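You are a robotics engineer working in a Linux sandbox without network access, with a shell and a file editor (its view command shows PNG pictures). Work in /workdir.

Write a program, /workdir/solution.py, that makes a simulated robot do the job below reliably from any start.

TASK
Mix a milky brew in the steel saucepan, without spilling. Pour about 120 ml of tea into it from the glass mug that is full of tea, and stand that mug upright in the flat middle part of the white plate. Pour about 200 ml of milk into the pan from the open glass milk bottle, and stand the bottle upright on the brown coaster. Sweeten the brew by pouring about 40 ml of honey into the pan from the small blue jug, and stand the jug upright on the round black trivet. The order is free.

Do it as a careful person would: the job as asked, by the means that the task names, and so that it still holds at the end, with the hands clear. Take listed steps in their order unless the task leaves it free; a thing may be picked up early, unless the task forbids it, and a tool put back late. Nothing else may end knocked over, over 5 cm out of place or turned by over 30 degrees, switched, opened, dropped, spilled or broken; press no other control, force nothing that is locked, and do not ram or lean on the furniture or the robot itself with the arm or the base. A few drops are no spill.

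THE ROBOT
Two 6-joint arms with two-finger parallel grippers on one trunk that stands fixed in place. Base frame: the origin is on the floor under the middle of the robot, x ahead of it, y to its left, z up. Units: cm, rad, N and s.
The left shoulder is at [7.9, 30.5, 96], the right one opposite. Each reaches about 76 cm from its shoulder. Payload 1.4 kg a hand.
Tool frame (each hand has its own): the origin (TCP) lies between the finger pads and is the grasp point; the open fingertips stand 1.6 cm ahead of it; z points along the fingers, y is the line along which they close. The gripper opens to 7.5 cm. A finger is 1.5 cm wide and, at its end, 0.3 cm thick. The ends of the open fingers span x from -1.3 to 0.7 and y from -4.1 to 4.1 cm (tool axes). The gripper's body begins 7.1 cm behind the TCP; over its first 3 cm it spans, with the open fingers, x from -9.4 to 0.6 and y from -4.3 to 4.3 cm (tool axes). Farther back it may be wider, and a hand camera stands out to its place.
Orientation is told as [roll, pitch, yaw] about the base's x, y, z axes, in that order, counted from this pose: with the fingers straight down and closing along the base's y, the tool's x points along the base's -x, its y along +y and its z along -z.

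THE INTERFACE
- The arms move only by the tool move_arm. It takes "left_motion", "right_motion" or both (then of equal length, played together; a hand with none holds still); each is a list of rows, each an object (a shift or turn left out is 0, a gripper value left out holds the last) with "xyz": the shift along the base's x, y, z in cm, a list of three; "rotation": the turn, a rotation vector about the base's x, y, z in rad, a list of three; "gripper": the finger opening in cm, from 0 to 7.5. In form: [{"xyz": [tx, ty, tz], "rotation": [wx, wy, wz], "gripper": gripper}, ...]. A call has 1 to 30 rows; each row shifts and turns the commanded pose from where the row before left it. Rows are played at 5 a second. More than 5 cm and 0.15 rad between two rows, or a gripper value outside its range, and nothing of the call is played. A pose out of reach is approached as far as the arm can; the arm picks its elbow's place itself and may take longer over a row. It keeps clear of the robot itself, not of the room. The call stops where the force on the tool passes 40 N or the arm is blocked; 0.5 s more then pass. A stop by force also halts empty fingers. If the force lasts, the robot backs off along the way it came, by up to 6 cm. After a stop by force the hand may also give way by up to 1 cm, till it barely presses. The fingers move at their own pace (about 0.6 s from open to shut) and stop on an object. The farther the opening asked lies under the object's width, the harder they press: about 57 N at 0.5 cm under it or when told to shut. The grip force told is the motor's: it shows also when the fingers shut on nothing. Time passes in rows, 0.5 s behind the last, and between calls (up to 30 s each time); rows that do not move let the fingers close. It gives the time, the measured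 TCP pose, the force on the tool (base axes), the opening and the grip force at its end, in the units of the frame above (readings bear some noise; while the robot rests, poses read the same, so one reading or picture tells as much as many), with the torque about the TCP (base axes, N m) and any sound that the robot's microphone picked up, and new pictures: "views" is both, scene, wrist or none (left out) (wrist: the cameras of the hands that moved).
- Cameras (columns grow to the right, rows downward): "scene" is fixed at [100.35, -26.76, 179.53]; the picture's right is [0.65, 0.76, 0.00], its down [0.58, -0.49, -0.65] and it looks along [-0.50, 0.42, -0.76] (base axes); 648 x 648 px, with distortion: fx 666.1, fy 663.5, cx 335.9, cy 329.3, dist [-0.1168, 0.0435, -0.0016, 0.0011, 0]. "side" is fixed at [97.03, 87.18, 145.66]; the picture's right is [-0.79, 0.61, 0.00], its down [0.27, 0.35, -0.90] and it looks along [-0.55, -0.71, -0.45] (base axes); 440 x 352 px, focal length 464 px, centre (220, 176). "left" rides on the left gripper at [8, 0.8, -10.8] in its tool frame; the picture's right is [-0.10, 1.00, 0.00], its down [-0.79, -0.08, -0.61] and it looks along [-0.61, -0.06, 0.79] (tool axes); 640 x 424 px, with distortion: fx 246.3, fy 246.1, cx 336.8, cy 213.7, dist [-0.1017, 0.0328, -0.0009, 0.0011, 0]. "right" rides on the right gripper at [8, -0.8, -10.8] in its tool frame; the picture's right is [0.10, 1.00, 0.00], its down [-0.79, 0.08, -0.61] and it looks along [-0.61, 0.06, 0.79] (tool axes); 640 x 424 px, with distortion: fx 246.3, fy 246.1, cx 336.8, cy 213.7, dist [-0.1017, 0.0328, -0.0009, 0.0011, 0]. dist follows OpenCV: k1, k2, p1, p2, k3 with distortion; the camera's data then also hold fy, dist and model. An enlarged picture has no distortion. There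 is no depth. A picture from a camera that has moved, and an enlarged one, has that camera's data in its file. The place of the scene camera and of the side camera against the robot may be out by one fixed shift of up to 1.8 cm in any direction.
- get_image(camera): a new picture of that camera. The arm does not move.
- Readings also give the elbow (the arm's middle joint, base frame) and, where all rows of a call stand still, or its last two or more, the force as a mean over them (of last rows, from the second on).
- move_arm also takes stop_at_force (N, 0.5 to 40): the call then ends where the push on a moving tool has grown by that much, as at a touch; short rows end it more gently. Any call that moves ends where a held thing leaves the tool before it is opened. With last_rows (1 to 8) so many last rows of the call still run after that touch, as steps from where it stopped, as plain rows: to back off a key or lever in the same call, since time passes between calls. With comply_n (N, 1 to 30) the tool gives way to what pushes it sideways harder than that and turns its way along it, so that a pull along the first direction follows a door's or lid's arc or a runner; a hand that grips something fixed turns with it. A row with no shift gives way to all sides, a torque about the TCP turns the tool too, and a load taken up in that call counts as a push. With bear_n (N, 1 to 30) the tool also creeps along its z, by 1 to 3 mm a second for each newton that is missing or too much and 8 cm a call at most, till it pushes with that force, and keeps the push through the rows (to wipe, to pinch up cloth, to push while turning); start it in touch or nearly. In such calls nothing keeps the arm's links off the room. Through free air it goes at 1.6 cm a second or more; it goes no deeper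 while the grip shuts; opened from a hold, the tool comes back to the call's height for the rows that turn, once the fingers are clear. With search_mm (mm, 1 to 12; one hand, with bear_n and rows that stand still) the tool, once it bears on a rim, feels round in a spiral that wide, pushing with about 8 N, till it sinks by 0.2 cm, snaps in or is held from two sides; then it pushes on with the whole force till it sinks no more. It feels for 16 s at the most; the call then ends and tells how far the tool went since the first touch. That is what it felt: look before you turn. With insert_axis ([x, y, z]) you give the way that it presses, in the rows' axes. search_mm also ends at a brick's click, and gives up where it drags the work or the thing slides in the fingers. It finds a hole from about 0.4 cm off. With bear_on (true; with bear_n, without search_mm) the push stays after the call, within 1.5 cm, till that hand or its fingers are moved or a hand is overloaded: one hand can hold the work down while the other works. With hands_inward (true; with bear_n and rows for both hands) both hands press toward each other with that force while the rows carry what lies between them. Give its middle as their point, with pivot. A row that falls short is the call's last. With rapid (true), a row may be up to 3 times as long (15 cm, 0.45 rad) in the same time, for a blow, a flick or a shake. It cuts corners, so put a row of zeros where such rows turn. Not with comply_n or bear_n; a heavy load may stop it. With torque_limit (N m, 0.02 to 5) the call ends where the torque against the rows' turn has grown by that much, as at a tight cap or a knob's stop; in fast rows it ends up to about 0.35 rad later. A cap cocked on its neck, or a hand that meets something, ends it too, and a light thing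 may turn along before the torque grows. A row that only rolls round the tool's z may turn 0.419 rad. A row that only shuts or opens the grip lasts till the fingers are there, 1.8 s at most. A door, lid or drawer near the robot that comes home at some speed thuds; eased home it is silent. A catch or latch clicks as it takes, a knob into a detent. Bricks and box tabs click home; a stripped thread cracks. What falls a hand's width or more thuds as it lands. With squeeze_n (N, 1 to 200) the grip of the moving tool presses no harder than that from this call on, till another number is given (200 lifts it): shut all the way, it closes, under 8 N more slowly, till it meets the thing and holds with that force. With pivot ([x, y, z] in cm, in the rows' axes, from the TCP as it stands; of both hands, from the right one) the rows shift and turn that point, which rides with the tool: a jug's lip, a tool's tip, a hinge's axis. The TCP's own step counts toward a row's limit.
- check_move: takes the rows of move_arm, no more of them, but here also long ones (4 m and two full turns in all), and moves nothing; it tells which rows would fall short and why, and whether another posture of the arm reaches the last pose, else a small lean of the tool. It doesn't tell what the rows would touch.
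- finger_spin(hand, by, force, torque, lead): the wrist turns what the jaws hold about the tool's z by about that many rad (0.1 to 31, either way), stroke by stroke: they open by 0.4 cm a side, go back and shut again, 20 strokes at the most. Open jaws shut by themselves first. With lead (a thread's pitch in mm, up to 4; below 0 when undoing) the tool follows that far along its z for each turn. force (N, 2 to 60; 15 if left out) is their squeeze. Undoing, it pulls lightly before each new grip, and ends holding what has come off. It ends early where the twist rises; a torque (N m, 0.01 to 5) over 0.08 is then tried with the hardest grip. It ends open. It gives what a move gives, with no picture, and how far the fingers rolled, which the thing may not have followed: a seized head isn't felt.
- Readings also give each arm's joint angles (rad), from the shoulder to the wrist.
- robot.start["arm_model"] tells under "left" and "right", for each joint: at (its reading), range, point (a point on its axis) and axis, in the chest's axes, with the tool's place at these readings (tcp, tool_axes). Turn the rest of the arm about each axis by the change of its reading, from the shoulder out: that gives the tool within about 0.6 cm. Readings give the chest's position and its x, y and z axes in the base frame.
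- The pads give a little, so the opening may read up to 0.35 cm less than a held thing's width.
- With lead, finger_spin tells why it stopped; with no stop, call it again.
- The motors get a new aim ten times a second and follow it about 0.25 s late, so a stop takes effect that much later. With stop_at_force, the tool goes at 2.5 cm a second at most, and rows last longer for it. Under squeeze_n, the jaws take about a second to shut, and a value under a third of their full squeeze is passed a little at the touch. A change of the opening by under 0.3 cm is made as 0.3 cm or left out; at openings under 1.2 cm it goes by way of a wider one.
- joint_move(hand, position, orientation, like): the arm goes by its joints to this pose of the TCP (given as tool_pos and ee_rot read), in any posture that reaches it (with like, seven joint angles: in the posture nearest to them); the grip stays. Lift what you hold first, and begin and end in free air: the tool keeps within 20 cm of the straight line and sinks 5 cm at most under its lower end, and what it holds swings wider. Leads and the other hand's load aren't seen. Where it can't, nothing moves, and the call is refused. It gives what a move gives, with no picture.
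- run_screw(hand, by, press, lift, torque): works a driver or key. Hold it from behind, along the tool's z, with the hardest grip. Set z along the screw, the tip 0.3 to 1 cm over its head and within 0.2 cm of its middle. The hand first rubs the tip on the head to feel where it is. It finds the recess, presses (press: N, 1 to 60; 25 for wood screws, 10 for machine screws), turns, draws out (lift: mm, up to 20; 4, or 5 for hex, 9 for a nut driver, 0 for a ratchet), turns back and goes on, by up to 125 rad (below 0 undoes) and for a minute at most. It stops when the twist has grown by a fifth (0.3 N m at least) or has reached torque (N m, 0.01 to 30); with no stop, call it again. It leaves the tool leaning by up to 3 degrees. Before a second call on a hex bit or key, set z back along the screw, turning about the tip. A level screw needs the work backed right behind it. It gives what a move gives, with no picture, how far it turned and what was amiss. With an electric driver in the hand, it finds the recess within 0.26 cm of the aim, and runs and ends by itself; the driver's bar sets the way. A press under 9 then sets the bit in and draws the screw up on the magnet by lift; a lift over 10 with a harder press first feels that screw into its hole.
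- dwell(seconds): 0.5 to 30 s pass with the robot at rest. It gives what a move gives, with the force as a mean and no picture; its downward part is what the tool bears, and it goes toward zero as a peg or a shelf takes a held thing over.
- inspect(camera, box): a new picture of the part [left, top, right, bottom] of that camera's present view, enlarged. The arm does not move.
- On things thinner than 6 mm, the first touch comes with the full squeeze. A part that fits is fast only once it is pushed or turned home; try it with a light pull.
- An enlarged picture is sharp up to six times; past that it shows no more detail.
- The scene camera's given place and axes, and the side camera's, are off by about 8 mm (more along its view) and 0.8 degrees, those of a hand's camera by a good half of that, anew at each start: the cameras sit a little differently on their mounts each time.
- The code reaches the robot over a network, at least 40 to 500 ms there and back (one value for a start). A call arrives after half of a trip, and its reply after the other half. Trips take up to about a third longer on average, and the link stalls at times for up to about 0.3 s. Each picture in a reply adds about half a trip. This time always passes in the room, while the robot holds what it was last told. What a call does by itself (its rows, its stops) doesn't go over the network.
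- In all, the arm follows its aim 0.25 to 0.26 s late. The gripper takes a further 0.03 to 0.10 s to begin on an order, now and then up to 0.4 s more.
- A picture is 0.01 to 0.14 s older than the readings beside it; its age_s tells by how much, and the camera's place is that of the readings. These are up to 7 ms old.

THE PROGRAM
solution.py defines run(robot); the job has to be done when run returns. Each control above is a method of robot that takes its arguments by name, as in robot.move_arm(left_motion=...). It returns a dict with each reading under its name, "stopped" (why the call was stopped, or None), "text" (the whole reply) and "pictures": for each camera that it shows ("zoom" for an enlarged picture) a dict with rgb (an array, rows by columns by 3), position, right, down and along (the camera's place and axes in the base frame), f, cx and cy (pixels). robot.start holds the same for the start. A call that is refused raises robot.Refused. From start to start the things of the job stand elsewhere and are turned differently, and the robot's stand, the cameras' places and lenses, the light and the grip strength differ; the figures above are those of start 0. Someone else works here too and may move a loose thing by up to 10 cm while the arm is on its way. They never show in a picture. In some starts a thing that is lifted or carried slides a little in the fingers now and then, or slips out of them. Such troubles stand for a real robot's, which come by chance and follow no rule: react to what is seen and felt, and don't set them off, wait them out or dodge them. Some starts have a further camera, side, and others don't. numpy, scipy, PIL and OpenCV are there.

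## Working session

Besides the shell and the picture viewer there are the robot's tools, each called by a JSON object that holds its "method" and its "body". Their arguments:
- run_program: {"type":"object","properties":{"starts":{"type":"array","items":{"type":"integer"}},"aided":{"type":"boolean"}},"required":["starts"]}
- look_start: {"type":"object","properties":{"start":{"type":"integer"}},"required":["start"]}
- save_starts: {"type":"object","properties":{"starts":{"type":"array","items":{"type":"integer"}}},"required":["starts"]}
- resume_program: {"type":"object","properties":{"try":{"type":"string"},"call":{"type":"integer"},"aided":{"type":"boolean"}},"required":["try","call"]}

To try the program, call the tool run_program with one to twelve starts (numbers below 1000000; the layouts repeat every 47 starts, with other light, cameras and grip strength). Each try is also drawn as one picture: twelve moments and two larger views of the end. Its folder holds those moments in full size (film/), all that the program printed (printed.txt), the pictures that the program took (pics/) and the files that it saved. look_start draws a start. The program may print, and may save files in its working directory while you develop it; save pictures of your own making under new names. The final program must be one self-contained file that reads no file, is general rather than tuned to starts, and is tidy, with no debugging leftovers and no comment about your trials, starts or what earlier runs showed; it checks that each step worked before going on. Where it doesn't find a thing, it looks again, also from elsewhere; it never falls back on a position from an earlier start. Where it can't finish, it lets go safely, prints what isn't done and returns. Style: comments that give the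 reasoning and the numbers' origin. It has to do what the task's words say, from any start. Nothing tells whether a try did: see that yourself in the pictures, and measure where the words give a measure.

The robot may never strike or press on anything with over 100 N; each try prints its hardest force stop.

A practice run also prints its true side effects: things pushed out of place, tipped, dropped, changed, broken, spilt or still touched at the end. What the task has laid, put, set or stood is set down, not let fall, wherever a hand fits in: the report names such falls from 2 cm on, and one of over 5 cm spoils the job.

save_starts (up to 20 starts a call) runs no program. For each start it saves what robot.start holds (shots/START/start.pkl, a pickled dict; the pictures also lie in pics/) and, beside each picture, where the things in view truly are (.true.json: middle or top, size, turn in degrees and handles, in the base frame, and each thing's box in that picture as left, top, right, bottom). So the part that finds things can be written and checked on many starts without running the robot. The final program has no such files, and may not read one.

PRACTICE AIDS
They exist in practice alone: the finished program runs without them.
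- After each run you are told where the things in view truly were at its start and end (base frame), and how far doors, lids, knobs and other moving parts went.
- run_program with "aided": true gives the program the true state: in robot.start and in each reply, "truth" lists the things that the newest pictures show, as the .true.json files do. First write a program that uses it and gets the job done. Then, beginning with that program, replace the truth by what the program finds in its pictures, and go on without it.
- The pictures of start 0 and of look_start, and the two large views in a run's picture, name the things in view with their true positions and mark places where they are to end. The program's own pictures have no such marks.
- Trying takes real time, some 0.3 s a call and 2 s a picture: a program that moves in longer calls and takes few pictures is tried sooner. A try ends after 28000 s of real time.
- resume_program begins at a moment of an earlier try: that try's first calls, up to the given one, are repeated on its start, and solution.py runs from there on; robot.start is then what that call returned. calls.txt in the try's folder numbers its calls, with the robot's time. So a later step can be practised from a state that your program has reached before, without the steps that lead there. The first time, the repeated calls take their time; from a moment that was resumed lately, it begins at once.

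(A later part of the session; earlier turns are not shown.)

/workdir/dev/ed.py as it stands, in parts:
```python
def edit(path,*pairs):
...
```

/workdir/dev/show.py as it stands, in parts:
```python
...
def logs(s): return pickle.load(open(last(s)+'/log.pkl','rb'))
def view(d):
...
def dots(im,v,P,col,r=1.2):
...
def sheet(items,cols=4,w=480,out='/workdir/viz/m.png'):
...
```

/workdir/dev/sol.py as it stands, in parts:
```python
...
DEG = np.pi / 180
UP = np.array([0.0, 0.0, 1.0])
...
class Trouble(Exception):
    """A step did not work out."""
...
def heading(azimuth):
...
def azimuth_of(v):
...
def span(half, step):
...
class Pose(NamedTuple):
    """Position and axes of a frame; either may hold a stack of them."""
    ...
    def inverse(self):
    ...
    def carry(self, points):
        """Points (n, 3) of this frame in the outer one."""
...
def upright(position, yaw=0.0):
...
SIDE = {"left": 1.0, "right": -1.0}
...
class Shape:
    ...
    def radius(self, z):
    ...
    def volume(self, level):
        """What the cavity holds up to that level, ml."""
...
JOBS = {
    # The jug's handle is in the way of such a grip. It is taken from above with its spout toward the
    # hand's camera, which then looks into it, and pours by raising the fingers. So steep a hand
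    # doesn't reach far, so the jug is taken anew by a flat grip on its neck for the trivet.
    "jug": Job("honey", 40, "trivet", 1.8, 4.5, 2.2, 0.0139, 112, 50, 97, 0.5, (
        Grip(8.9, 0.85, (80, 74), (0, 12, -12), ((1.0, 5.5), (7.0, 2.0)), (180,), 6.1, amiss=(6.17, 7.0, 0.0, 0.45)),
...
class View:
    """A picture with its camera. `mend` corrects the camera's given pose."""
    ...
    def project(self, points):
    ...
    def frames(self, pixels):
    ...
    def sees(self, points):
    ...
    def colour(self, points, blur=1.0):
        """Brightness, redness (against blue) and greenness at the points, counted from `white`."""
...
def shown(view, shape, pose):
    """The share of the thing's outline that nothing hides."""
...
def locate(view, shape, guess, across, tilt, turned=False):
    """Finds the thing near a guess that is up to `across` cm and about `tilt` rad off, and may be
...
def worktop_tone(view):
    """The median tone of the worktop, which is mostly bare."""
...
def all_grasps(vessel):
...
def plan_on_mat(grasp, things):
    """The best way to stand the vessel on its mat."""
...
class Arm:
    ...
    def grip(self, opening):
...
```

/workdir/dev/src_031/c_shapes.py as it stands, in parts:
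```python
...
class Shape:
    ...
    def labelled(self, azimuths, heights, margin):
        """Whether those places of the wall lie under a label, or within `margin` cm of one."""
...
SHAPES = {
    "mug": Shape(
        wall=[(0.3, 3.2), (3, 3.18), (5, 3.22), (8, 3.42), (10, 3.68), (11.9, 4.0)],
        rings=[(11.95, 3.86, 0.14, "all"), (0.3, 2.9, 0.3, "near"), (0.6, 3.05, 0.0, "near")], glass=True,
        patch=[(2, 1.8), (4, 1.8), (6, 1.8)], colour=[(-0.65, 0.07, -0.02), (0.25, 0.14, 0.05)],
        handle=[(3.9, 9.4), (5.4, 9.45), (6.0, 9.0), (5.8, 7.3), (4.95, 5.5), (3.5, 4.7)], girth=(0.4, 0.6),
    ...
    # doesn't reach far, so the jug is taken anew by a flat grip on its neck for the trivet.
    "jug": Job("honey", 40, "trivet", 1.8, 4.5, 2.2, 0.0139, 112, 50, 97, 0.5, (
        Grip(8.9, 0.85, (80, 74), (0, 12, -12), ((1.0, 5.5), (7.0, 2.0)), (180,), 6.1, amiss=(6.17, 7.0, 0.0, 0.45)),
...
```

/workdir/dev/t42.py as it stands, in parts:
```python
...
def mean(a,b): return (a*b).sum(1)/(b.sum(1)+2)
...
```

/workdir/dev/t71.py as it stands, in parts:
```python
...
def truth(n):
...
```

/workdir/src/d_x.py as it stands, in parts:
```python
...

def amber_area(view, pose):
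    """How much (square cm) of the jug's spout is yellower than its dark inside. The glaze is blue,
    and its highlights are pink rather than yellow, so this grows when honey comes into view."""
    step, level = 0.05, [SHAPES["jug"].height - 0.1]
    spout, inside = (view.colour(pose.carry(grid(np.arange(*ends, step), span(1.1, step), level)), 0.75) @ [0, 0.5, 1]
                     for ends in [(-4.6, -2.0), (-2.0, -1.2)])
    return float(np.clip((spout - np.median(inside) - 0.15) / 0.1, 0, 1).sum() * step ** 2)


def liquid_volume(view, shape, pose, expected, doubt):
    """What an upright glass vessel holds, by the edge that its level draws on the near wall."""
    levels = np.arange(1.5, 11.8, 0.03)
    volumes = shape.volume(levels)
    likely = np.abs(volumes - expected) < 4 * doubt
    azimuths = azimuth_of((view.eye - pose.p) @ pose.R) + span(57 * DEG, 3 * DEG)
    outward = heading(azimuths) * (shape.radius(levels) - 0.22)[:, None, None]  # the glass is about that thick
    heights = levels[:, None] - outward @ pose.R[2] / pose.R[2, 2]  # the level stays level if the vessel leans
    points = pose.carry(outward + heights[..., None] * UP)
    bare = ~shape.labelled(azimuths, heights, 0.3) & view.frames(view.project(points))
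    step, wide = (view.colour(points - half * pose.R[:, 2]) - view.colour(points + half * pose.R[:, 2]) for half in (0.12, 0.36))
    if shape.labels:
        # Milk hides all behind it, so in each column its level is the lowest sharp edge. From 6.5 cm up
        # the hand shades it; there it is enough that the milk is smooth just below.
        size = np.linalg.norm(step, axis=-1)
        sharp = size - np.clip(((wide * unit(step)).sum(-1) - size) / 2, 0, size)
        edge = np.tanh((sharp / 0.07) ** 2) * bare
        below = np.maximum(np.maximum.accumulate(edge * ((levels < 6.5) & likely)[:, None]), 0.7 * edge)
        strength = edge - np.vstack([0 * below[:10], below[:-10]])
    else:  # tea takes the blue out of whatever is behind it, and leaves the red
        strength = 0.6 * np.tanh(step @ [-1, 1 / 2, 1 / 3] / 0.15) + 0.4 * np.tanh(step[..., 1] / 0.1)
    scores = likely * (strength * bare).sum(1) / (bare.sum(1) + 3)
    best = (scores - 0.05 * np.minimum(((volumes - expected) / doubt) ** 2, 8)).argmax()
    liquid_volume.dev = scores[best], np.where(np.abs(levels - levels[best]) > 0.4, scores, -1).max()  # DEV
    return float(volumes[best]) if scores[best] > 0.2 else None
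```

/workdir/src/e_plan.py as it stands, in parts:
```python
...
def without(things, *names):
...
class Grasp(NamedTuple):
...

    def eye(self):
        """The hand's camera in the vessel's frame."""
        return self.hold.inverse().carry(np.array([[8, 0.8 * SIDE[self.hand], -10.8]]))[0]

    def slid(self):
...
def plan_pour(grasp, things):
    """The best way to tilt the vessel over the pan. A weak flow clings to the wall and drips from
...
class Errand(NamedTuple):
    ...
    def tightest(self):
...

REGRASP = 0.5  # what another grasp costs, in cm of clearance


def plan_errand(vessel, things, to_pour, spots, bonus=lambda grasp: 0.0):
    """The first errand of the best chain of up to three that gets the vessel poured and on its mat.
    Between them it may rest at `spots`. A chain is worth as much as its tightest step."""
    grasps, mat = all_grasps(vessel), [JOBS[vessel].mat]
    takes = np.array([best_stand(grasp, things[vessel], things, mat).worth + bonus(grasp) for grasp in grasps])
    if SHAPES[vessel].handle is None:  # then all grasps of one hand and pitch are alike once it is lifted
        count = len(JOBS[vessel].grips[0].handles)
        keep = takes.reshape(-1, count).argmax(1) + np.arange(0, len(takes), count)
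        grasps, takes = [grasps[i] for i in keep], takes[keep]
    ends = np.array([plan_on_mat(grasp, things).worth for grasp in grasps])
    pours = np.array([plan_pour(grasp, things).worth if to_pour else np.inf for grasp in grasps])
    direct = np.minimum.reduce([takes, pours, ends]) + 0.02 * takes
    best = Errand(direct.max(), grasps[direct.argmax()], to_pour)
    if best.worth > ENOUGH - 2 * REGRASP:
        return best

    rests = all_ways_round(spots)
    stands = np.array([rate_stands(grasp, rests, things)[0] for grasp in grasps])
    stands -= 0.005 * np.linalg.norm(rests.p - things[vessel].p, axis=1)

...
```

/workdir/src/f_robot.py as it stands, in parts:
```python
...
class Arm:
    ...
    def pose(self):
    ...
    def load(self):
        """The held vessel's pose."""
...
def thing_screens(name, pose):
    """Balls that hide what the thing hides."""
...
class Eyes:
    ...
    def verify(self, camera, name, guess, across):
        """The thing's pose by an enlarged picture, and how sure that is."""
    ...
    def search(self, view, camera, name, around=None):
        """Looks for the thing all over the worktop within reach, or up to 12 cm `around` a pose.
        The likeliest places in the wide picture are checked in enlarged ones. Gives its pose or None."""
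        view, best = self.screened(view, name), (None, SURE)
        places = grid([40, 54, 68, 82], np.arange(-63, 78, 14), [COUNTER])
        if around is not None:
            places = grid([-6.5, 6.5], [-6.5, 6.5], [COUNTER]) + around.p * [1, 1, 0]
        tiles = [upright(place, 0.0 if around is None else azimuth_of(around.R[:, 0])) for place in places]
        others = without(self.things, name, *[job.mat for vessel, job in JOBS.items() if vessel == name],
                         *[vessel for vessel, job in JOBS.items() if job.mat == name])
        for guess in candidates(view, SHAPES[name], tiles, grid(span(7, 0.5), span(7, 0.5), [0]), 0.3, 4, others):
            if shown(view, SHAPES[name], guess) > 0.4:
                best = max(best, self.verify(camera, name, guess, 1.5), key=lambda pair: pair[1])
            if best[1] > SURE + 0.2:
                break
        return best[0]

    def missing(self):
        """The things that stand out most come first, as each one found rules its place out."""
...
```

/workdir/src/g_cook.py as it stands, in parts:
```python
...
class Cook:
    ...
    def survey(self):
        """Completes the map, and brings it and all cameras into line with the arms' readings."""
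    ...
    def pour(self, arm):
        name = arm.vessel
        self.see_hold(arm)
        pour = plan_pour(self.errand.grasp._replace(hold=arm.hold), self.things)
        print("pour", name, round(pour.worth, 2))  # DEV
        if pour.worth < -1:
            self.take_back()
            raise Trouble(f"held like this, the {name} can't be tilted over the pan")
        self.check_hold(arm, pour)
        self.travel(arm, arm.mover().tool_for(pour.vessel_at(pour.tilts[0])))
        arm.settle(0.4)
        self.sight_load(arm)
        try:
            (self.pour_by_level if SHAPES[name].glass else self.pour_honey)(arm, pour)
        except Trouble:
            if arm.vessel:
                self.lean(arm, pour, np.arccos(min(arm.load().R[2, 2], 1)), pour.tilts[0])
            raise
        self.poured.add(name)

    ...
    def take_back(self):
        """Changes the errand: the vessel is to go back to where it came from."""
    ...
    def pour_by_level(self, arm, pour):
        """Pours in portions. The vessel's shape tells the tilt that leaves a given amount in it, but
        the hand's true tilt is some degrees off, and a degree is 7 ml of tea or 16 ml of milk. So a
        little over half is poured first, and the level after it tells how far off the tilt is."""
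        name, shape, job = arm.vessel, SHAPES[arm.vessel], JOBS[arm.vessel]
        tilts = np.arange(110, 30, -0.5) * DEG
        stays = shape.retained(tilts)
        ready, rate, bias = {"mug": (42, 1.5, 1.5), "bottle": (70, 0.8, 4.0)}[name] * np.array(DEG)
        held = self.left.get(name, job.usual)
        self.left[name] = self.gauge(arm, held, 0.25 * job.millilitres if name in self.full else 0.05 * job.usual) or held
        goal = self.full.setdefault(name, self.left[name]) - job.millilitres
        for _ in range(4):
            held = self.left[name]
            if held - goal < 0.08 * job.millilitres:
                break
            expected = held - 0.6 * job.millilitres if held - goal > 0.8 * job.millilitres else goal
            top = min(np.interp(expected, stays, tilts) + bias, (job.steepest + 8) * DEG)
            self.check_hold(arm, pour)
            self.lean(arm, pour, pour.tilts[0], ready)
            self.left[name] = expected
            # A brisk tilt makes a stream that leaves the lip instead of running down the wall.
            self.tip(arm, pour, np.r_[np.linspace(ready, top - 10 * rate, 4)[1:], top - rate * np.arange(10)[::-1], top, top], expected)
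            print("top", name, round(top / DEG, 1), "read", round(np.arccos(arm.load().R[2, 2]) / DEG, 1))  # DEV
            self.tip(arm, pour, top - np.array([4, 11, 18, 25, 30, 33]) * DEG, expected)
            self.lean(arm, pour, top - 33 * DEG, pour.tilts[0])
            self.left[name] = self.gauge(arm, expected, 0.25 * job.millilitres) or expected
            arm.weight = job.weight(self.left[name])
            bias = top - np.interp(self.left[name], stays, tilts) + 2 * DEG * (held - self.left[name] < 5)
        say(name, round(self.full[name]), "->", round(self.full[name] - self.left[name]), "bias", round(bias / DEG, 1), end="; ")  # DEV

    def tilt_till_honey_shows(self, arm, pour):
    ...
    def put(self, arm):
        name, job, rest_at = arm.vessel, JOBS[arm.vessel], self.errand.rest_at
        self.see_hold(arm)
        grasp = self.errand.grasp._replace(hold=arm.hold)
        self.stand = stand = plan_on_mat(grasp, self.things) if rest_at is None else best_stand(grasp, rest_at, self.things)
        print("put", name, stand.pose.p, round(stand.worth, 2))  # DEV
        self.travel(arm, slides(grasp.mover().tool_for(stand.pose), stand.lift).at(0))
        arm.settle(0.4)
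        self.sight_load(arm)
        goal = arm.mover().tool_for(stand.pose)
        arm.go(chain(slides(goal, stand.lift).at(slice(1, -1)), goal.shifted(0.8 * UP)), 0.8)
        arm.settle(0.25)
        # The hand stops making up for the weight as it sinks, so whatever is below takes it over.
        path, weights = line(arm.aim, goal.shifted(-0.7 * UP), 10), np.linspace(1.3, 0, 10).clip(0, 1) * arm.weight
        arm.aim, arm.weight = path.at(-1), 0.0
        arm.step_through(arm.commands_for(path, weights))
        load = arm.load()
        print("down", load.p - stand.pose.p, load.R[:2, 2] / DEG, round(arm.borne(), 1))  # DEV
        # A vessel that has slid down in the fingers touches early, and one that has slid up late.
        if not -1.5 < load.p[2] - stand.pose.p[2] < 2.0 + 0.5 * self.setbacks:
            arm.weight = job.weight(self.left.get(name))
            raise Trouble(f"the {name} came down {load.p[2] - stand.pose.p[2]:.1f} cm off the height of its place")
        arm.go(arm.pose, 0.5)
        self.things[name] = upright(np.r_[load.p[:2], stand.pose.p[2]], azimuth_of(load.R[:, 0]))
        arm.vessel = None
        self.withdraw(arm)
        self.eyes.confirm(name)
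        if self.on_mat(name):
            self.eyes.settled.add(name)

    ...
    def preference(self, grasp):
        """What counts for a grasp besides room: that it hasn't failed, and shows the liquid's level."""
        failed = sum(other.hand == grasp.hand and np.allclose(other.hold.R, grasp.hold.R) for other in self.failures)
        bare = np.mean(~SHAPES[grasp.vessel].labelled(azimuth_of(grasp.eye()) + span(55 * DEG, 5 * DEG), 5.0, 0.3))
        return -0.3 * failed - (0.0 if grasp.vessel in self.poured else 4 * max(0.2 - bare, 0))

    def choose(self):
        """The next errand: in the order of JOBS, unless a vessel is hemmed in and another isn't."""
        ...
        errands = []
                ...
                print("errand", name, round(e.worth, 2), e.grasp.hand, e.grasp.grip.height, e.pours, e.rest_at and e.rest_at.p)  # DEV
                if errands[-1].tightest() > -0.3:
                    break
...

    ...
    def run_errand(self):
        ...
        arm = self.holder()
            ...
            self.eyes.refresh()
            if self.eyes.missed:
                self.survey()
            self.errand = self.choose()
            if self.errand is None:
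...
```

```bash
cd /workdir/dev; grep -n "" ../runs/033_start129/out.txt | cut -c1-170 | awk '/put jug \[73.31/{f=1} f{print} /errand mug/{exit}' | head -50; python3 - <<'EOF'
from t71 import *
T=truth(35)
for n,p in T.items(): print(n,p.p,round(azimuth_of(p.R[:,0])/DEG))
L,V=logs('033_start129')
print([(i,d['tag'],d['name'],d['call']) for i,d in enumerate(V) if 50<i<68])
EOF
```

```text
172:put jug [73.31  7.05 91.8 ] 0.1
173:travel (5.0, 0.0, 1.1) 3
174:Trouble: the left arm finds no clear way
175:hold jug [-0.  0.  0.] [0. 0. 0.] [0.68 0.66] 6.12
176:put jug [73.31  7.05 91.8 ] 0.1
177:travel (2.0, 0.0, 1.1) 3
178:   #180 t=266.8 left n=10 [ 40.64  27.21 112.97] F [-1.4 -0.5 -7.3] w 6.12 52.4 
179:   #182 t=270.8 left n=16 [ 59.24  20.46 113.2 ] F [-3.2  1.  -3.4] w 6.12 51.7 
180:   #183 t=274.7 left n=16 [ 70.74   6.25 110.42] F [ 1.3 -0.7 -1.1] w 6.12 51.6 
181:   #186 t=278.1 left n=12 [ 70.54   5.62 112.1 ] F [ 5.2 -5.4  8.9] w 6.12 51.4 
182:doubt mug scene 0.75 [ 0.51 -1.09  0.  ] 1.0
183:  found (array([ 0.6 , -1.08,  0.  ]), 5) 0.74
184:   #190 t=280.9 left n=7 [ 70.77   5.21 111.76] F [-2.3 -1.5  9.5] w 6.12 51.8 
185:   #191 t=282.2 left n=4 [ 70.79   5.17 111.81] F [ 2.1 -3.6 11.2] w 6.12 51.8 
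186:   #192 t=283.6 left n=4 [ 70.79   5.16 111.81] F [ 1.4 -3.2 10.5] w 6.12 51.6 
187:   #193 t=285.0 left n=4 [ 70.83   5.15 111.85] F [ 3.  -4.2 11.2] w 6.12 51.9 
188:   #194 t=289.4 left n=19 [ 70.57   5.16 112.32] F [-3.2  2.3 -3.4] w 6.12 51.8 
189:Trouble: the left hand stays 8.3 cm short of its aim
190:hold jug [ 0.06 -0.16 -0.02] [ 0.98 -0.06 -0.53] [0.69 0.5 ] 6.12
191:put jug [71.65  9.81 91.8 ] -0.37
192:travel (0.4, 0.1, 5.5) 1
193:   #196 t=292.4 left n=10 [ 69.18   8.5  105.25] F [-8.3  4.3 -4. ] w 6.12 52.1 
194:   #199 t=294.5 left n=5 [ 69.12   8.51 104.06] F [-0.1  0.7 -0.1] w 6.12 51.7 
195:hold jug [ 0.06 -0.16 -0.02] [ 0.98 -0.06 -0.53] [0.73 0.71] 6.12
196:plumb held None
197:load scene [-0.08  0.76  0.06] [-12.28  -2.88] [-12.06  -2.57] 0.81
198:load side [ 0.08  0.12 -0.49] [-11.67  -5.32] [-12.06  -2.57] 0.84
199:load shift [ 0.15  0.55 -0.23]
200:   #203 t=296.6 left n=4 [ 68.94   8.08 103.97] F [-3.4  2.5 -1.2] w 6.12 51.8 
201:   #204 t=299.6 left n=12 [ 70.63   8.33 100.51] F [-2.9  0.5 -1.1] w 6.12 51.8 
202:   #205 t=301.1 left n=4 [ 70.79   8.38 100.5 ] F [-4.7  1.8  0.1] w 6.12 51.5 
203:   #206 t=302.5 left n=4 [ 70.75   8.36 100.57] F [-3.9  1.4 -2.2] w 6.12 51.4 
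204:   #207 t=303.9 left n=4 [ 70.69   8.49 100.84] F [ 0.4 -1.1 -2. ] w 6.12 51.9 
205:   #208 t=305.5 left n=4 [ 71.02   8.39 100.66] F [ 8.2 -4.  -1.8] w 6.12 51.5 
206:   #209 t=308.1 left n=10 [ 71.34   8.27 100.51] F [ 3.2 -1.5 -0.5] w 6.12 51.6 
207:down [ 0.62 -0.16  0.1 ] [-1.15  0.32] -0.0
208:   #210 t=309.9 left n=6 [ 71.24   8.22 100.39] F [-9.7  4.8 -2.5] w 6.12 52.2 
209:   #211 t=311.9 left n=4 [ 71.24   8.17 100.32] F [ 3.2 -1.   0.7] w 7.5 0.1 
210:   #212 t=314.7 left n=11 [ 67.86   8.   102.38] F [ 4.4 -1.9 -1.2] w 7.5 0.0 
211:travel (0.0, 1.1, 0.9) 2
212:   #213 t=316.5 left n=6 [ 65.73   8.66 106.96] F [ 3.7 -1.1  0.5] w 7.5 0.1 
213:   #214 t=321.5 left n=22 [ 29.71  25.28 113.82] F [ 1.7 -0.2 -2. ] w 7.5 0.1 
214:   #215 t=325.7 left n=18 [ 11.06  48.07 100.36] F [0.  0.3 1. ] w 7.5 0.1 
215:confirm jug scene [-0.11 -0.4   0.  ] -3.3830185150435987 0.86
216:errand mug 1.6 left 6.0 True None
mug [56.95 11.75 90.  ] -135
pan [62.  30.2 90. ] -90
plate [54. -6. 90.] -90
bottle [67.1 47.7 90. ] -96
coaster [44.9 56.4 90. ] -76
jug [44.5  25.75 90.  ] 90
trivet [75.  7. 90.] -90
[(51, 'home', 'jug', 171), (52, 'hold', 'jug', 174), (53, 'hold', 'jug', 177), (54, 'hold', 'jug', 178), (55, 'hold', 'jug', 179), (56, 'verify scene', 'mug', 189), (57, 'hold', 'jug', 195), (58, 'hold', 'jug', 200), (59, 'load scene', 'jug', 201), (60, 'load side', 'jug', 202), (61, 'verify scene', 'jug', 216), (62, 'aim', 'mug', 224), (63, 'home', 'mug', 228), (64, 'home', 'mug', 231), (65, 'home', 'mug', 233), (66, 'hold', 'mug', 240), (67, 'hold', 'mug', 243)]
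```

```bash
cd /workdir/src; cat b_arm.py
```

```text
# ---------------------------------------------------------------- the arm's build
# Lengths and limits are those of robot.start["arm_model"] with its joints turned to zero.

SIDE = {"left": 1.0, "right": -1.0}
UPPER_ARM, FOREARM, FOREARM_BEND, WRIST_LINK = 26.4, 25.22, 0.240, 7.4
WRIST = np.array([-4.4, 0.0, -16.63])  # where the last two joint axes cross, tool frame
LIMITS = np.array([[-2.5, -1.536, 0.035, -1.536, -1.536, -2.059],
                   [2.5, 2.059, 3.054, 1.536, 1.536, 2.059]])
STIFFNESS = np.array([8000, 8000, 8000, 1000, 1000, 1000])  # N cm per rad, measured under load
OPEN = 7.5
PARKED = 75 * DEG  # an idle arm swings this far outward, where it hides nothing


def shoulder(hand):
    """The point of the first joint's axis at shoulder height."""
    return np.array([6.0, 30.0 * SIDE[hand], 96.0])


def tool_axes(azimuth, pitch):
    """Fingers toward `azimuth`, `pitch` below the level, closing level, camera underneath."""
    return turn(UP, azimuth) @ turn([0, 1, 0], np.pi / 2 + pitch)


def joint_angles(hand, tool):
    """Inverse kinematics; out of reach, the arm is stretched toward the pose."""
    p, R = tool.full()
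    wrist = p + R @ WRIST - shoulder(hand)
    swing = azimuth_of(wrist)
    M = turn(UP, -swing) @ R
    pitch = np.arctan2(M[..., 0, 2], M[..., 2, 2]) % (2 * np.pi)
    x = np.hypot(wrist[..., 0], wrist[..., 1]) - 2 - WRIST_LINK * np.sin(pitch)
    z = wrist[..., 2] - WRIST_LINK * np.cos(pitch)
    bend = np.arccos(np.clip((x * x + z * z - UPPER_ARM ** 2 - FOREARM ** 2) / (2 * UPPER_ARM * FOREARM), -1, 1))
    lift = np.arctan2(x, z) - np.arctan2(FOREARM * np.sin(bend), UPPER_ARM + FOREARM * np.cos(bend))
    elbow = bend + FOREARM_BEND
    return np.stack([swing, lift, elbow, pitch - lift - elbow, np.arcsin(np.clip(-M[..., 1, 2], -1, 1)),
                     np.arctan2(M[..., 1, 0], M[..., 1, 1])], -1)


def joint_places(hand, angles):
    """The elbow, the first joint of the wrist, and the point where its last two axes cross."""
    slants = np.cumsum(angles[..., 1:4], -1) - [0, FOREARM_BEND, 0]
    outward = heading(angles[..., :1])
    links = outward * np.sin(slants)[..., None] + UP * np.cos(slants)[..., None]
    return shoulder(hand) + 2 * outward + np.cumsum(links * [[UPPER_ARM], [FOREARM], [WRIST_LINK]], -2)


def tool_pose(hand, angles):
    """Forward kinematics."""
    R = turn(UP, angles[..., 0]) @ turn([0, 1, 0], angles[..., 1:4].sum(-1))
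    R = R @ turn([1, 0, 0], angles[..., 4]) @ turn(UP, angles[..., 5])
    return Pose(joint_places(hand, angles)[..., 2, :] - R @ WRIST, R)


def sag(hand, tool, centre):
    """By how much each joint gives under 1 N that hangs at `centre` (tool frame)."""
    tool, angles = tool.full(), joint_angles(hand, tool)
    elbow, wrist, cross = np.moveaxis(joint_places(hand, angles), -2, 0)
    across, first = heading(angles[..., 0] + np.pi / 2), shoulder(hand) + 2 * heading(angles[..., 0])
    axes = np.stack([0 * across + UP, across, across, across, np.cross(across, unit(cross - wrist)), tool.R[..., 2]], -2)
    levers = (tool.p + tool.R @ centre)[..., None, :] - np.stack([first, first, elbow, wrist, cross, cross], -2)
    return -np.cross(axes, levers)[..., 2] / STIFFNESS


def posture(hand, tool):
    """The room left to the arm's limits (cm; below zero the pose is out of reach), and the
    centres of balls that cover the arm from the wrist to the shoulder."""
    angles = joint_angles(hand, tool)
    elbow, wrist, cross = np.moveaxis(joint_places(hand, angles), -2, 0)
    missed = np.linalg.norm(tool.p + tool.R @ WRIST - cross, axis=-1)
    stretch = np.linalg.norm(wrist - shoulder(hand) - 2 * heading(angles[..., 0]), axis=-1) + missed
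    # A joint's room counts as the way that a point 22 cm from its axis could still go. With the
    # wrist under 9 cm from the first axis, that joint would have to whip round.
    room = np.minimum.reduce([22 * np.minimum(angles - LIMITS[0], LIMITS[1] - angles).min(-1),
                              1.5 * (UPPER_ARM + FOREARM - stretch),
                              np.linalg.norm((cross - shoulder(hand))[..., :2], axis=-1) - 9])
    yaw_motor = cross + 6 * np.cross(unit(cross - wrist), heading(angles[..., 0] + np.pi / 2))
    balls = [yaw_motor] + [wrist + (elbow - wrist) * t for t in np.linspace(0, 1, 6)]
    balls += [elbow + (shoulder(hand) - elbow) * t for t in (0.25, 0.5, 0.75)]
    return room, np.stack(balls, -2)


ARM_BALL = 3.8  # radius of those balls


def hand_balls(hand, opening):
    """Balls (x, y, z, radius; tool frame) that cover the hand, measured in pictures of it.
    The fingers are triangular plates that thicken from 0.3 cm at the tip to 2.3 cm."""
    balls = []
    for z, top, thick in [(1.2, -0.7, 0.4), (0, -1.8, 0.5), (-1.2, -2.7, 0.7), (-2.4, -3.5, 1.1),
                          (-3.8, -4.9, 1.6), (-5.8, -8.5, 2.3)]:
        r = thick / 2
        for x in np.linspace(0.7 - r, top + r, int((0.7 - top) / (1 + r)) + 2):
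            balls += [(x, side * (opening / 2 + r), z, r) for side in (-1, 1)]
    balls += [(x, y, -8.1, 1.0) for x in np.linspace(-0.4, -8.4, 5) for y in np.linspace(-3.3, 3.3, 5)]
    balls += [(-4.4, 0, z, 3.0) for z in (-11.5, -14.5, -17.5, -20.5)]
    balls += [(x, 0.09 * x * SIDE[hand], -11.9, 0.7) for x in (0, 1.6, 3.2, 4.8, 6.4)]  # camera stalk
    balls += [(8.65, 0.8 * SIDE[hand], -11.6, 1.5)]  # camera
    return np.array(balls)


def sweep(hand, start, end, count=12):
    """Tool poses from `start` to `end` on an arc about the shoulder. Two poses that hold a
    vessel upright differ by a turn about the vertical, so it stays upright between them."""
    t = np.linspace(0, 1, count)
    polar, axes = [], []
    for pose in (start, end):
        wrist = pose.p + pose.R @ WRIST - shoulder(hand)
        polar.append(np.array([azimuth_of(wrist), np.hypot(*wrist[:2]), wrist[2]]))
        axes.append(turn(UP, -polar[-1][0]) @ pose.R)
    swing, radius, height = (polar[0] + (polar[1] - polar[0]) * t[:, None]).T
    R = turn(UP, swing) @ turn(turn_vector(axes[1] @ axes[0].T), t) @ axes[0]
    return Pose(shoulder(hand) + heading(swing) * radius[:, None] + UP * height[:, None] - R @ WRIST, R)


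def line(start, end, count=6):
    """Tool poses on the straight line from `start` to `end`."""
    t = np.linspace(0, 1, count)
    return Pose(start.p + (end.p - start.p) * t[:, None], turn(turn_vector(end.R @ start.R.T), t) @ start.R)


def placed(balls, pose):
    """Balls (x, y, z, radius) of a frame in the outer one."""
    centres = pose.carry(balls[:, :3])
    return np.concatenate([centres, np.broadcast_to(balls[:, 3:], centres.shape[:-1] + (1,))], -1)


def arm_screens(hand, tool, opening):
    """Balls that hide what the arm hides, grown a little to close the gaps between them."""
    links = posture(hand, tool)[1]
    links = np.concatenate([links, np.full(links.shape[:-1] + (1,), ARM_BALL + 1)], -1)
    return np.concatenate([links, placed(hand_balls(hand, opening) + [0, 0, 0, 0.45], tool)], -2)


def hanging(hand, swing):
    """The arm folded behind the worktop's edge with its fingers down, swung outward by `swing`."""
    swing *= SIDE[hand]
    return Pose(shoulder(hand) + 20 * heading(swing) + 4 * UP, tool_axes(swing, 90 * DEG))


def lookout(hand, swing=-8 * DEG):
    """High over the worktop's edge, from where the hand's camera overlooks all within reach."""
    swing *= SIDE[hand]
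    return Pose(shoulder(hand) + 24 * heading(swing) + 18 * UP, tool_axes(swing, 52 * DEG))
```

```bash
cd /workdir/dev; export OMP_NUM_THREADS=1 OPENBLAS_NUM_THREADS=1; cat > t72.py <<'EOF'
from t71 import *
import sol
JOBS['jug']=JOBS['jug']._replace(leeway=3.2)
G=[g for g in all_grasps('jug') if g.grip.height==8.4]
for n in eval(sys.argv[1]):
    T=truth(n);del T['jug']
    r=[]
    for k in range(3):
        if k==1: T['mug']=upright(T['plate'].p+[0,0,.8],np.pi)
        if k==2: T['bottle']=upright(T['coaster'].p+[0,0,.6],np.pi)
        w,g=max(((plan_on_mat(g,T).worth,g.hand) for g in G))
        r.append(f"{w:.1f}{g[0]}")
        if k==0 and w>1.2: break
    if len(r)>1: print(n,r,T['trivet'].p[:2],flush=True)
EOF
(python3 t72.py "range(0,24)" & python3 t72.py "range(24,47)"; wait)
```

```text
4 ['0.3l', '0.8l', '0.8l'] [75.  7.]
35 ['0.3l', '0.8l', '0.8l'] [75.  7.]
11 ['0.3l', '0.8l', '0.8l'] [75.  7.]
12 ['0.3r', '0.3r', '0.3r'] [75.  2.]
41 ['0.9l', '0.9l', '0.9l'] [77.4  0.8]
44 ['0.9r', '0.9r', '0.9r'] [75.  2.]
```

```bash
cd /workdir/dev; export OMP_NUM_THREADS=1 OPENBLAS_NUM_THREADS=1; cp -r ../src src_033; PYTHONPATH=. python3 - <<'EOF'
from ed import edit
edit('e_plan.py',
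('''    def eye(self):
        """The hand's camera in the vessel's frame."""
        return self.hold.inverse().carry(np.array([[8, 0.8 * SIDE[self.hand], -10.8]]))[0]
''','''    def blind(self):
        """From 0 to 1: how far labels hide the liquid's level from the hand's camera.
        It is enough that a fifth of the wall before it is bare."""
        eye = self.hold.inverse().carry(np.array([[8, 0.8 * SIDE[self.hand], -10.8]]))[0]
        bare = ~SHAPES[self.vessel].labelled(azimuth_of(eye) + span(55 * DEG, 5 * DEG), 5.0, 0.3)
        return max(1 - 5 * bare.mean(), 0)
'''),
('''    if SHAPES[vessel].handle is None:  # then all grasps of one hand and pitch are alike once it is lifted
        count = len(JOBS[vessel].grips[0].handles)
        keep = takes.reshape(-1, count).argmax(1) + np.arange(0, len(takes), count)
        grasps, takes = [grasps[i] for i in keep], takes[keep]
    ends = np.array([plan_on_mat(grasp, things).worth for grasp in grasps])
    pours = np.array([plan_pour(grasp, things).worth if to_pour else np.inf for grasp in grasps])
''','''    if SHAPES[vessel].labels:
        # All grasps of one hand and pitch are alike but for what the labels hide. Enough are the best,
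        # the best that shows the level, and those 50 degrees from the best: one of these two shows it.
        count, blind = len(JOBS[vessel].grips[0].handles), np.array([grasp.blind() for grasp in grasps])
        best, seeing = (worth.reshape(-1, count).argmax(1) for worth in (takes, takes - BLIND * blind))
        picks = np.array([best, seeing, best + 5, best - 5] if to_pour else [best]) % count
        picks = np.unique(picks + np.arange(0, len(takes), count))
        grasps, takes = [grasps[i] for i in picks], takes[picks]
    ends = np.array([plan_on_mat(grasp, things).worth for grasp in grasps])
    pours = np.array([plan_pour(grasp, things).worth - BLIND * grasp.blind() if to_pour else np.inf for grasp in grasps])
'''),
('''REGRASP = 0.5  # what another grasp costs, in cm of clearance
''','''REGRASP = 0.5  # what another grasp costs, in cm of clearance
BLIND = 4.0    # and what it costs to pour without seeing the level: more than any plan is worth
'''))
edit('g_cook.py',
('''        """What counts for a grasp besides room: that it hasn't failed, and shows the liquid's level."""
        failed = sum(other.hand == grasp.hand and np.allclose(other.hold.R, grasp.hold.R) for other in self.failures)
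        bare = np.mean(~SHAPES[grasp.vessel].labelled(azimuth_of(grasp.eye()) + span(55 * DEG, 5 * DEG), 5.0, 0.3))
        return -0.3 * failed - (0.0 if grasp.vessel in self.poured else 4 * max(0.2 - bare, 0))
''','''        """What counts for a grasp besides room: that it hasn't failed."""
        return -0.3 * sum(other.hand == grasp.hand and np.allclose(other.hold.R, grasp.hold.R) for other in self.failures)
'''),
("if errands[-1].tightest() > -0.3:","if errands[-1].tightest() > 0.5:"),
('''        if pour.worth < -1:
            self.take_back()
            raise Trouble(f"held like this, the {name} can't be tilted over the pan")
''','''        if pour.worth < -1 or grasp.blind() > 0.75:
            self.take_back()
            raise Trouble(f"held like this, the {name} can't be tilted over the pan with its level in view")
'''),
('''        pour = plan_pour(self.errand.grasp._replace(hold=arm.hold), self.things)
''','''        grasp = self.errand.grasp._replace(hold=arm.hold)
        pour = plan_pour(grasp, self.things)
'''),
('''            bias = top - np.interp(self.left[name], stays, tilts) + 2 * DEG * (held - self.left[name] < 5)
''','''            bias = top - np.interp(self.left[name], stays, tilts) + 2 * DEG * (held - self.left[name] < 5)
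            bias = np.clip(bias, usual - 6 * DEG, usual + 6 * DEG)  # the hand is no farther off than that
'''),
('''        ready, rate, bias = {"mug": (42, 1.5, 1.5), "bottle": (70, 0.8, 4.0)}[name] * np.array(DEG)
        held = self.left.get(name, job.usual)
''','''        ready, rate, usual = {"mug": (42, 1.5, 1.5), "bottle": (70, 0.8, 4.0)}[name] * np.array(DEG)
        held, bias = self.left.get(name, job.usual), usual
'''),
("top = min(np.interp(expected, stays, tilts) + bias, (job.steepest + 8) * DEG)","top = np.interp(expected, stays, tilts) + bias"),
('''            if self.eyes.missed:
                self.survey()
            self.errand''','''            if self.eyes.missing():
                self.survey()
            self.errand'''))
edit('c_shapes.py',('"trivet", 1.8, 4.5,','"trivet", 1.8, 3.2,'))
edit('d_x.py',("    bare = ~shape.labelled(azimuths, heights, 0.3) & view.frames(view.project(points))",
"    # A label's upper edge would pass for a level, so the wall counts only from 0.8 cm above it.\n    bare = ~shape.labelled(azimuths, heights - 0.5, 0.3) & view.frames(view.project(points))"),
('''def amber_area(''','''def tea_tint(view, pose):
    """How dark and brown the mug's lower half is: over 0.6 with tea in it, and under 0.45 without."""
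    patch = pose.carry(SHAPES["mug"].patch)
    plain = view.sees(patch)
    return np.percentile(view.colour(patch[plain]) @ [-1, 3, -3], 70) if plain.any() else 0.0


def amber_area('''))
edit('f_robot.py',('''                best = max(best, self.verify(camera, name, guess, 1.5), key=lambda pair: pair[1])
''','''                pose, sure = self.verify(camera, name, guess, 1.5)
                if name == "mug":  # an empty one of the same make stands about too
                    sure += np.clip(tea_tint(view, pose) - 0.7, -0.4, 0.1)
                best = max(best, (pose, sure), key=lambda pair: pair[1])
'''))
EOF
./build.sh spy.py p11.py; cat t4.py | head -30
(python3 t22.py "range(0,47,2)" > /tmp/p0.txt 2>&1 &) 
cat > t73.py <<'EOF'
from t71 import *
import pickle
# tea tint in the wide start pictures, true and empty mug
a={}
for n in range(60):
    S=pickle.load(open(f'/workdir/shots/{n}/start.pkl','rb'))
    for cam in('scene','side'):
        if cam not in S['pictures']: continue
        T=json.load(open(glob.glob(f'/workdir/shots/{n}/pics/*{cam}.true.json')[0]))['things']
        v=View(S['pictures'][cam]);v.white=worktop_tone(v)
        M=truth(n)
        if 'mug' not in M: continue
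        v.screens=np.vstack([thing_screens(k,p) for k,p in M.items() if k!='mug' and not SHAPES[k].flat])
        p,s=locate(v,SHAPES['mug'],M['mug'],2.5,.015)
        if shown(v,SHAPES['mug'],p)>.4: a.setdefault(cam,[]).append((round(tea_tint(v,p),2),n))
for k,r in a.items(): print(k,len(r),sorted(r)[:8])
EOF
python3 t73.py | sed 's/np.float64//g'
cat > t74.py <<'EOF'
from show import *
n=0
for run in sorted(glob.glob('/workdir/runs/03[0-9]_start*')):
    try: L,V=pickle.load(open(run+'/log.pkl','rb'))
    except Exception: continue
    for d in V:
        if d['tag']=='gauge' and d['name']=='bottle':
            n+=1;vol=liquid_volume(view(d),SHAPES['bottle'],Pose(*d['pose']),d['expected'],d['doubt'])
            if (vol is None)!=(d['volume'] is None) or (vol and abs(vol-d['volume'])>3): print(run[-12:],round(d['expected']),d['volume'],vol,liquid_volume.dev)
print(n)
EOF
python3 t74.py | sed 's/np.float64//g'
```

```text
from sol import *
import json,sys,time
exec(open('truthmap.py').read())
np.set_printoptions(precision=1,suppress=True,linewidth=200)
def tm(s): return truth_map(json.load(open(f'../shots/{s}/pics/000_scene.true.json'))['things'])
def gs(g):
    t=g.hold.inverse();return f"{g.hand[0]}{-np.degrees(np.arcsin(t.R[2,2])):.0f}/{-np.degrees(azimuth_of(t.R[:,2])):.0f}"
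if __name__=='__main__':
  for s in eval(sys.argv[1]):
    T=tm(s);T0=dict(T);out=f'{s:2d}';t0=time.time()
    for v in sys.argv[2].split(','):
        todo=True;spots=np.vstack([T0['jug'].p+grid([0],span(24,6),[0]),T0['mug'].p,T0['mug'].p-[6,0,0]])
        for k in range(4):
            e=plan_errand(v,T,todo,spots);st=best_stand(e.grasp,T[v],T)
            out+=f' | {v[0]} {gs(e.grasp)} t{st.worth:.1f}'
            if e.pours: P=plan_pour(e.grasp,T);out+=f' P{P.worth:.1f}';todo=False
            if e.rest_at is None: m=plan_on_mat(e.grasp,T);T[v]=m.pose;out+=f' M{m.worth:.1f}';break
            T[v]=e.rest_at
    print(out,f'{time.time()-t0:.0f}s',flush=True)
scene 60 [((0.35), 22), ((0.55), 0), ((0.63), 8), ((0.69), 39), ((0.72), 50), ((0.73), 16), ((0.84), 12), ((0.84), 33)]
side 60 [((-0.61), 55), ((-0.2), 16), ((-0.08), 7), ((0.28), 18), ((0.38), 1), ((0.6), 28), ((0.78), 34), ((0.87), 50)]
/030_start30 339 350.1628738235898 337.0101850442115 ((0.589259677252444), (0.4115991700355059))
/030_start31 229 231.9624858867201 306.837810966122 ((0.3980428792012344), (0.22529219059005018))
/030_start32 228 268.9579487747628 322.2851436173574 ((0.42656230184884386), (0.2455786452796803))
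/030_start32 142 204.46239751388913 201.2893103939471 ((0.46201379354315075), (0.04387835291474823))
/030_start32 140 125.13521951533829 129.36600234192764 ((0.7014188506855064), (0.13052412161462779))
/030_start36 337 340.6024094453032 344.11200583105006 ((0.6885706485150126), (0.17592656296237424))
/030_start38 232 270.01282283892715 275.24912587209064 ((0.5336949287097504), (0.4803378215434667))
/030_start39 337 202.34700610059443 341.5004655455761 ((0.45097709353458887), (0.6845597710242817))
/030_start41 236 272.1133070416989 288.72830890433124 ((0.4942094117741652), (0.1009399451200255))
/030_start41 147 None 150.51991647487458 ((0.2334226005030217), (0.2259415449824437))
/030_start42 230 231.9624858867201 300.89241557621114 ((0.5904486384207518), (0.10958199544181225))
/032_start18 226 236.19326871330946 283.58564218696773 ((0.7967015522304282), (0.1848535963921915))
/032_start18 138 131.48139375522234 128.30830663528033 ((0.6967613285768524), (0.0859346679409992))
/032_start30 234 230.90479018007272 276.2943988155546 ((0.6874627642490618), (0.28078113421077067))
/032_start30 146 144.1737422349905 147.34682935493254 ((0.7457963107426999), (0.10759385751524692))
/032_start31 229 231.9624858867201 268.9579487747628 ((0.6754699499497958), (0.27522677244612515))
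/032_start36 337 337.9082411444844 341.5004655455761 ((0.7526800317530936), (0.2542800642474199))
/032_start39 238 228.78939876677805 285.64270887391314 ((0.5580650071630723), (0.09657998614331141))
/032_start43 238 277.33967175901853 297.87279449341975 ((0.5575816640291541), (0.0259604743126387))
/032_start44 233 275.24912587209064 279.43021764594636 ((0.5305327273198426), (0.3598637282148873))
/032_start45 237 233.02018159336745 333.4179606431197 ((0.4800637503543853), (0.1139968792668567))
/032_start45 149 230.90479018007272 256.28934640714255 ((0.6772871099732097), (0.13890929444201455))
/032_start46 237 230.90479018007272 310.7624484734631 ((0.5587372136803339), (0.2847825104034365))
/032_start46 149 233.02018159336745 None ((0.11811764506929774), (0.23406307868273915))
/032_start51 236 234.0778773000148 334.31601674339265 ((0.43411503989909955), (0.1381383287779652))
/032_start51 148 228.78939876677805 None ((-0.04654434727928826), (0.2281795482477171))
/032_start51 147 130.423698048575 133.59678516851704 ((0.6941455484167339), (0.03191087566916494))
/032_start52 223 268.9579487747628 273.15857998516276 ((0.5233226789980778), (0.24262586577337888))
033_start104 220 220.3278331135993 217.15474599365726 ((0.5015776132464851), (0.22248263106362887))
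033_start129 219 268.9579487747628 286.67124221738584 ((0.20792898291181233), (0.20567048094996906))
033_start129 139 270.01282283892715 None ((0.0), (0.30001072655549865))
033_start129 139 None 287.6997755608586 ((0.5322358256187474), (0.24620897899357497))
/033_start94 216 233.02018159336745 228.78939876677805 ((0.5014435550872562), (0.18787787301993578))
/033_start97 224 233.02018159336745 227.7317030601307 ((0.5011365220149802), (0.23712313442169708))
120
```

```bash
cd /workdir/dev; export OMP_NUM_THREADS=1 OPENBLAS_NUM_THREADS=1; cat > t74.py <<'EOF'
from show import *
import inspect,sol
src=inspect.getsource(liquid_volume).replace('heights - 0.5','heights').replace('liquid_volume','old');exec(src)
n=0;S=SHAPES['bottle'];items=[]
for run in sorted(glob.glob('/workdir/runs/03[0-9]_start*')):
    try: L,V=pickle.load(open(run+'/log.pkl','rb'))
    except Exception: continue
    for d in V:
        if d['tag']=='gauge' and d['name']=='bottle':
            n+=1;v=view(d);pose=Pose(*d['pose']);a=(v,S,pose,d['expected'],d['doubt']);vol=liquid_volume(*a);o=old(*a)
            if (vol is None)!=(o is None) or (vol and abs(vol-o)>6):
                print(run[-12:],round(d['expected']),o and round(o),np.round(old.dev,2),vol and round(vol),np.round(liquid_volume.dev,2))
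                lv=np.arange(1.5,12,.02);im=v.rgb[:,:,::-1].copy()
                for x,c in((o,(0,0,255)),(vol,(0,255,0))):
                    if x:
                        z=np.interp(x,S.volume(lv),lv);az=azimuth_of((v.eye-pose.p)@pose.R)+np.array([-60,-57,57,60])*DEG
                        dots(im,v,pose.carry(heading(az)*(S.radius(z)-.22)+z*UP),c,1.5)
                im=im[::-1,::-1];x,y=(v.size-v.project(pose.carry(np.array([[0,0,6.5]])))[0]).astype(int);im=im[max(y-130,0):y+130,max(x-110,0):x+110]
                items.append((f"{run[-12:]} {o and round(o)} {vol and round(vol)}",cv2.resize(im,None,fx=2,fy=2,interpolation=cv2.INTER_CUBIC)))
print(n);sheet(items,5,380)
EOF
python3 t74.py | sed 's/np.float64//g'
```

```text
/030_start38 232 289 [0.49 0.41] 275 [0.53 0.48]
/032_start43 238 277 [0.6  0.51] 298 [0.56 0.03]
/032_start46 149 236 [0.66 0.12] None [0.12 0.23]
/032_start51 148 279 [0.36 0.04] None [-0.05  0.23]
033_start129 219 269 [0.57 0.21] 287 [0.21 0.21]
033_start129 139 270 [0.7  0.28] None [0.  0.3]
033_start129 139 None [0.   0.32] 288 [0.53 0.25]
120
```

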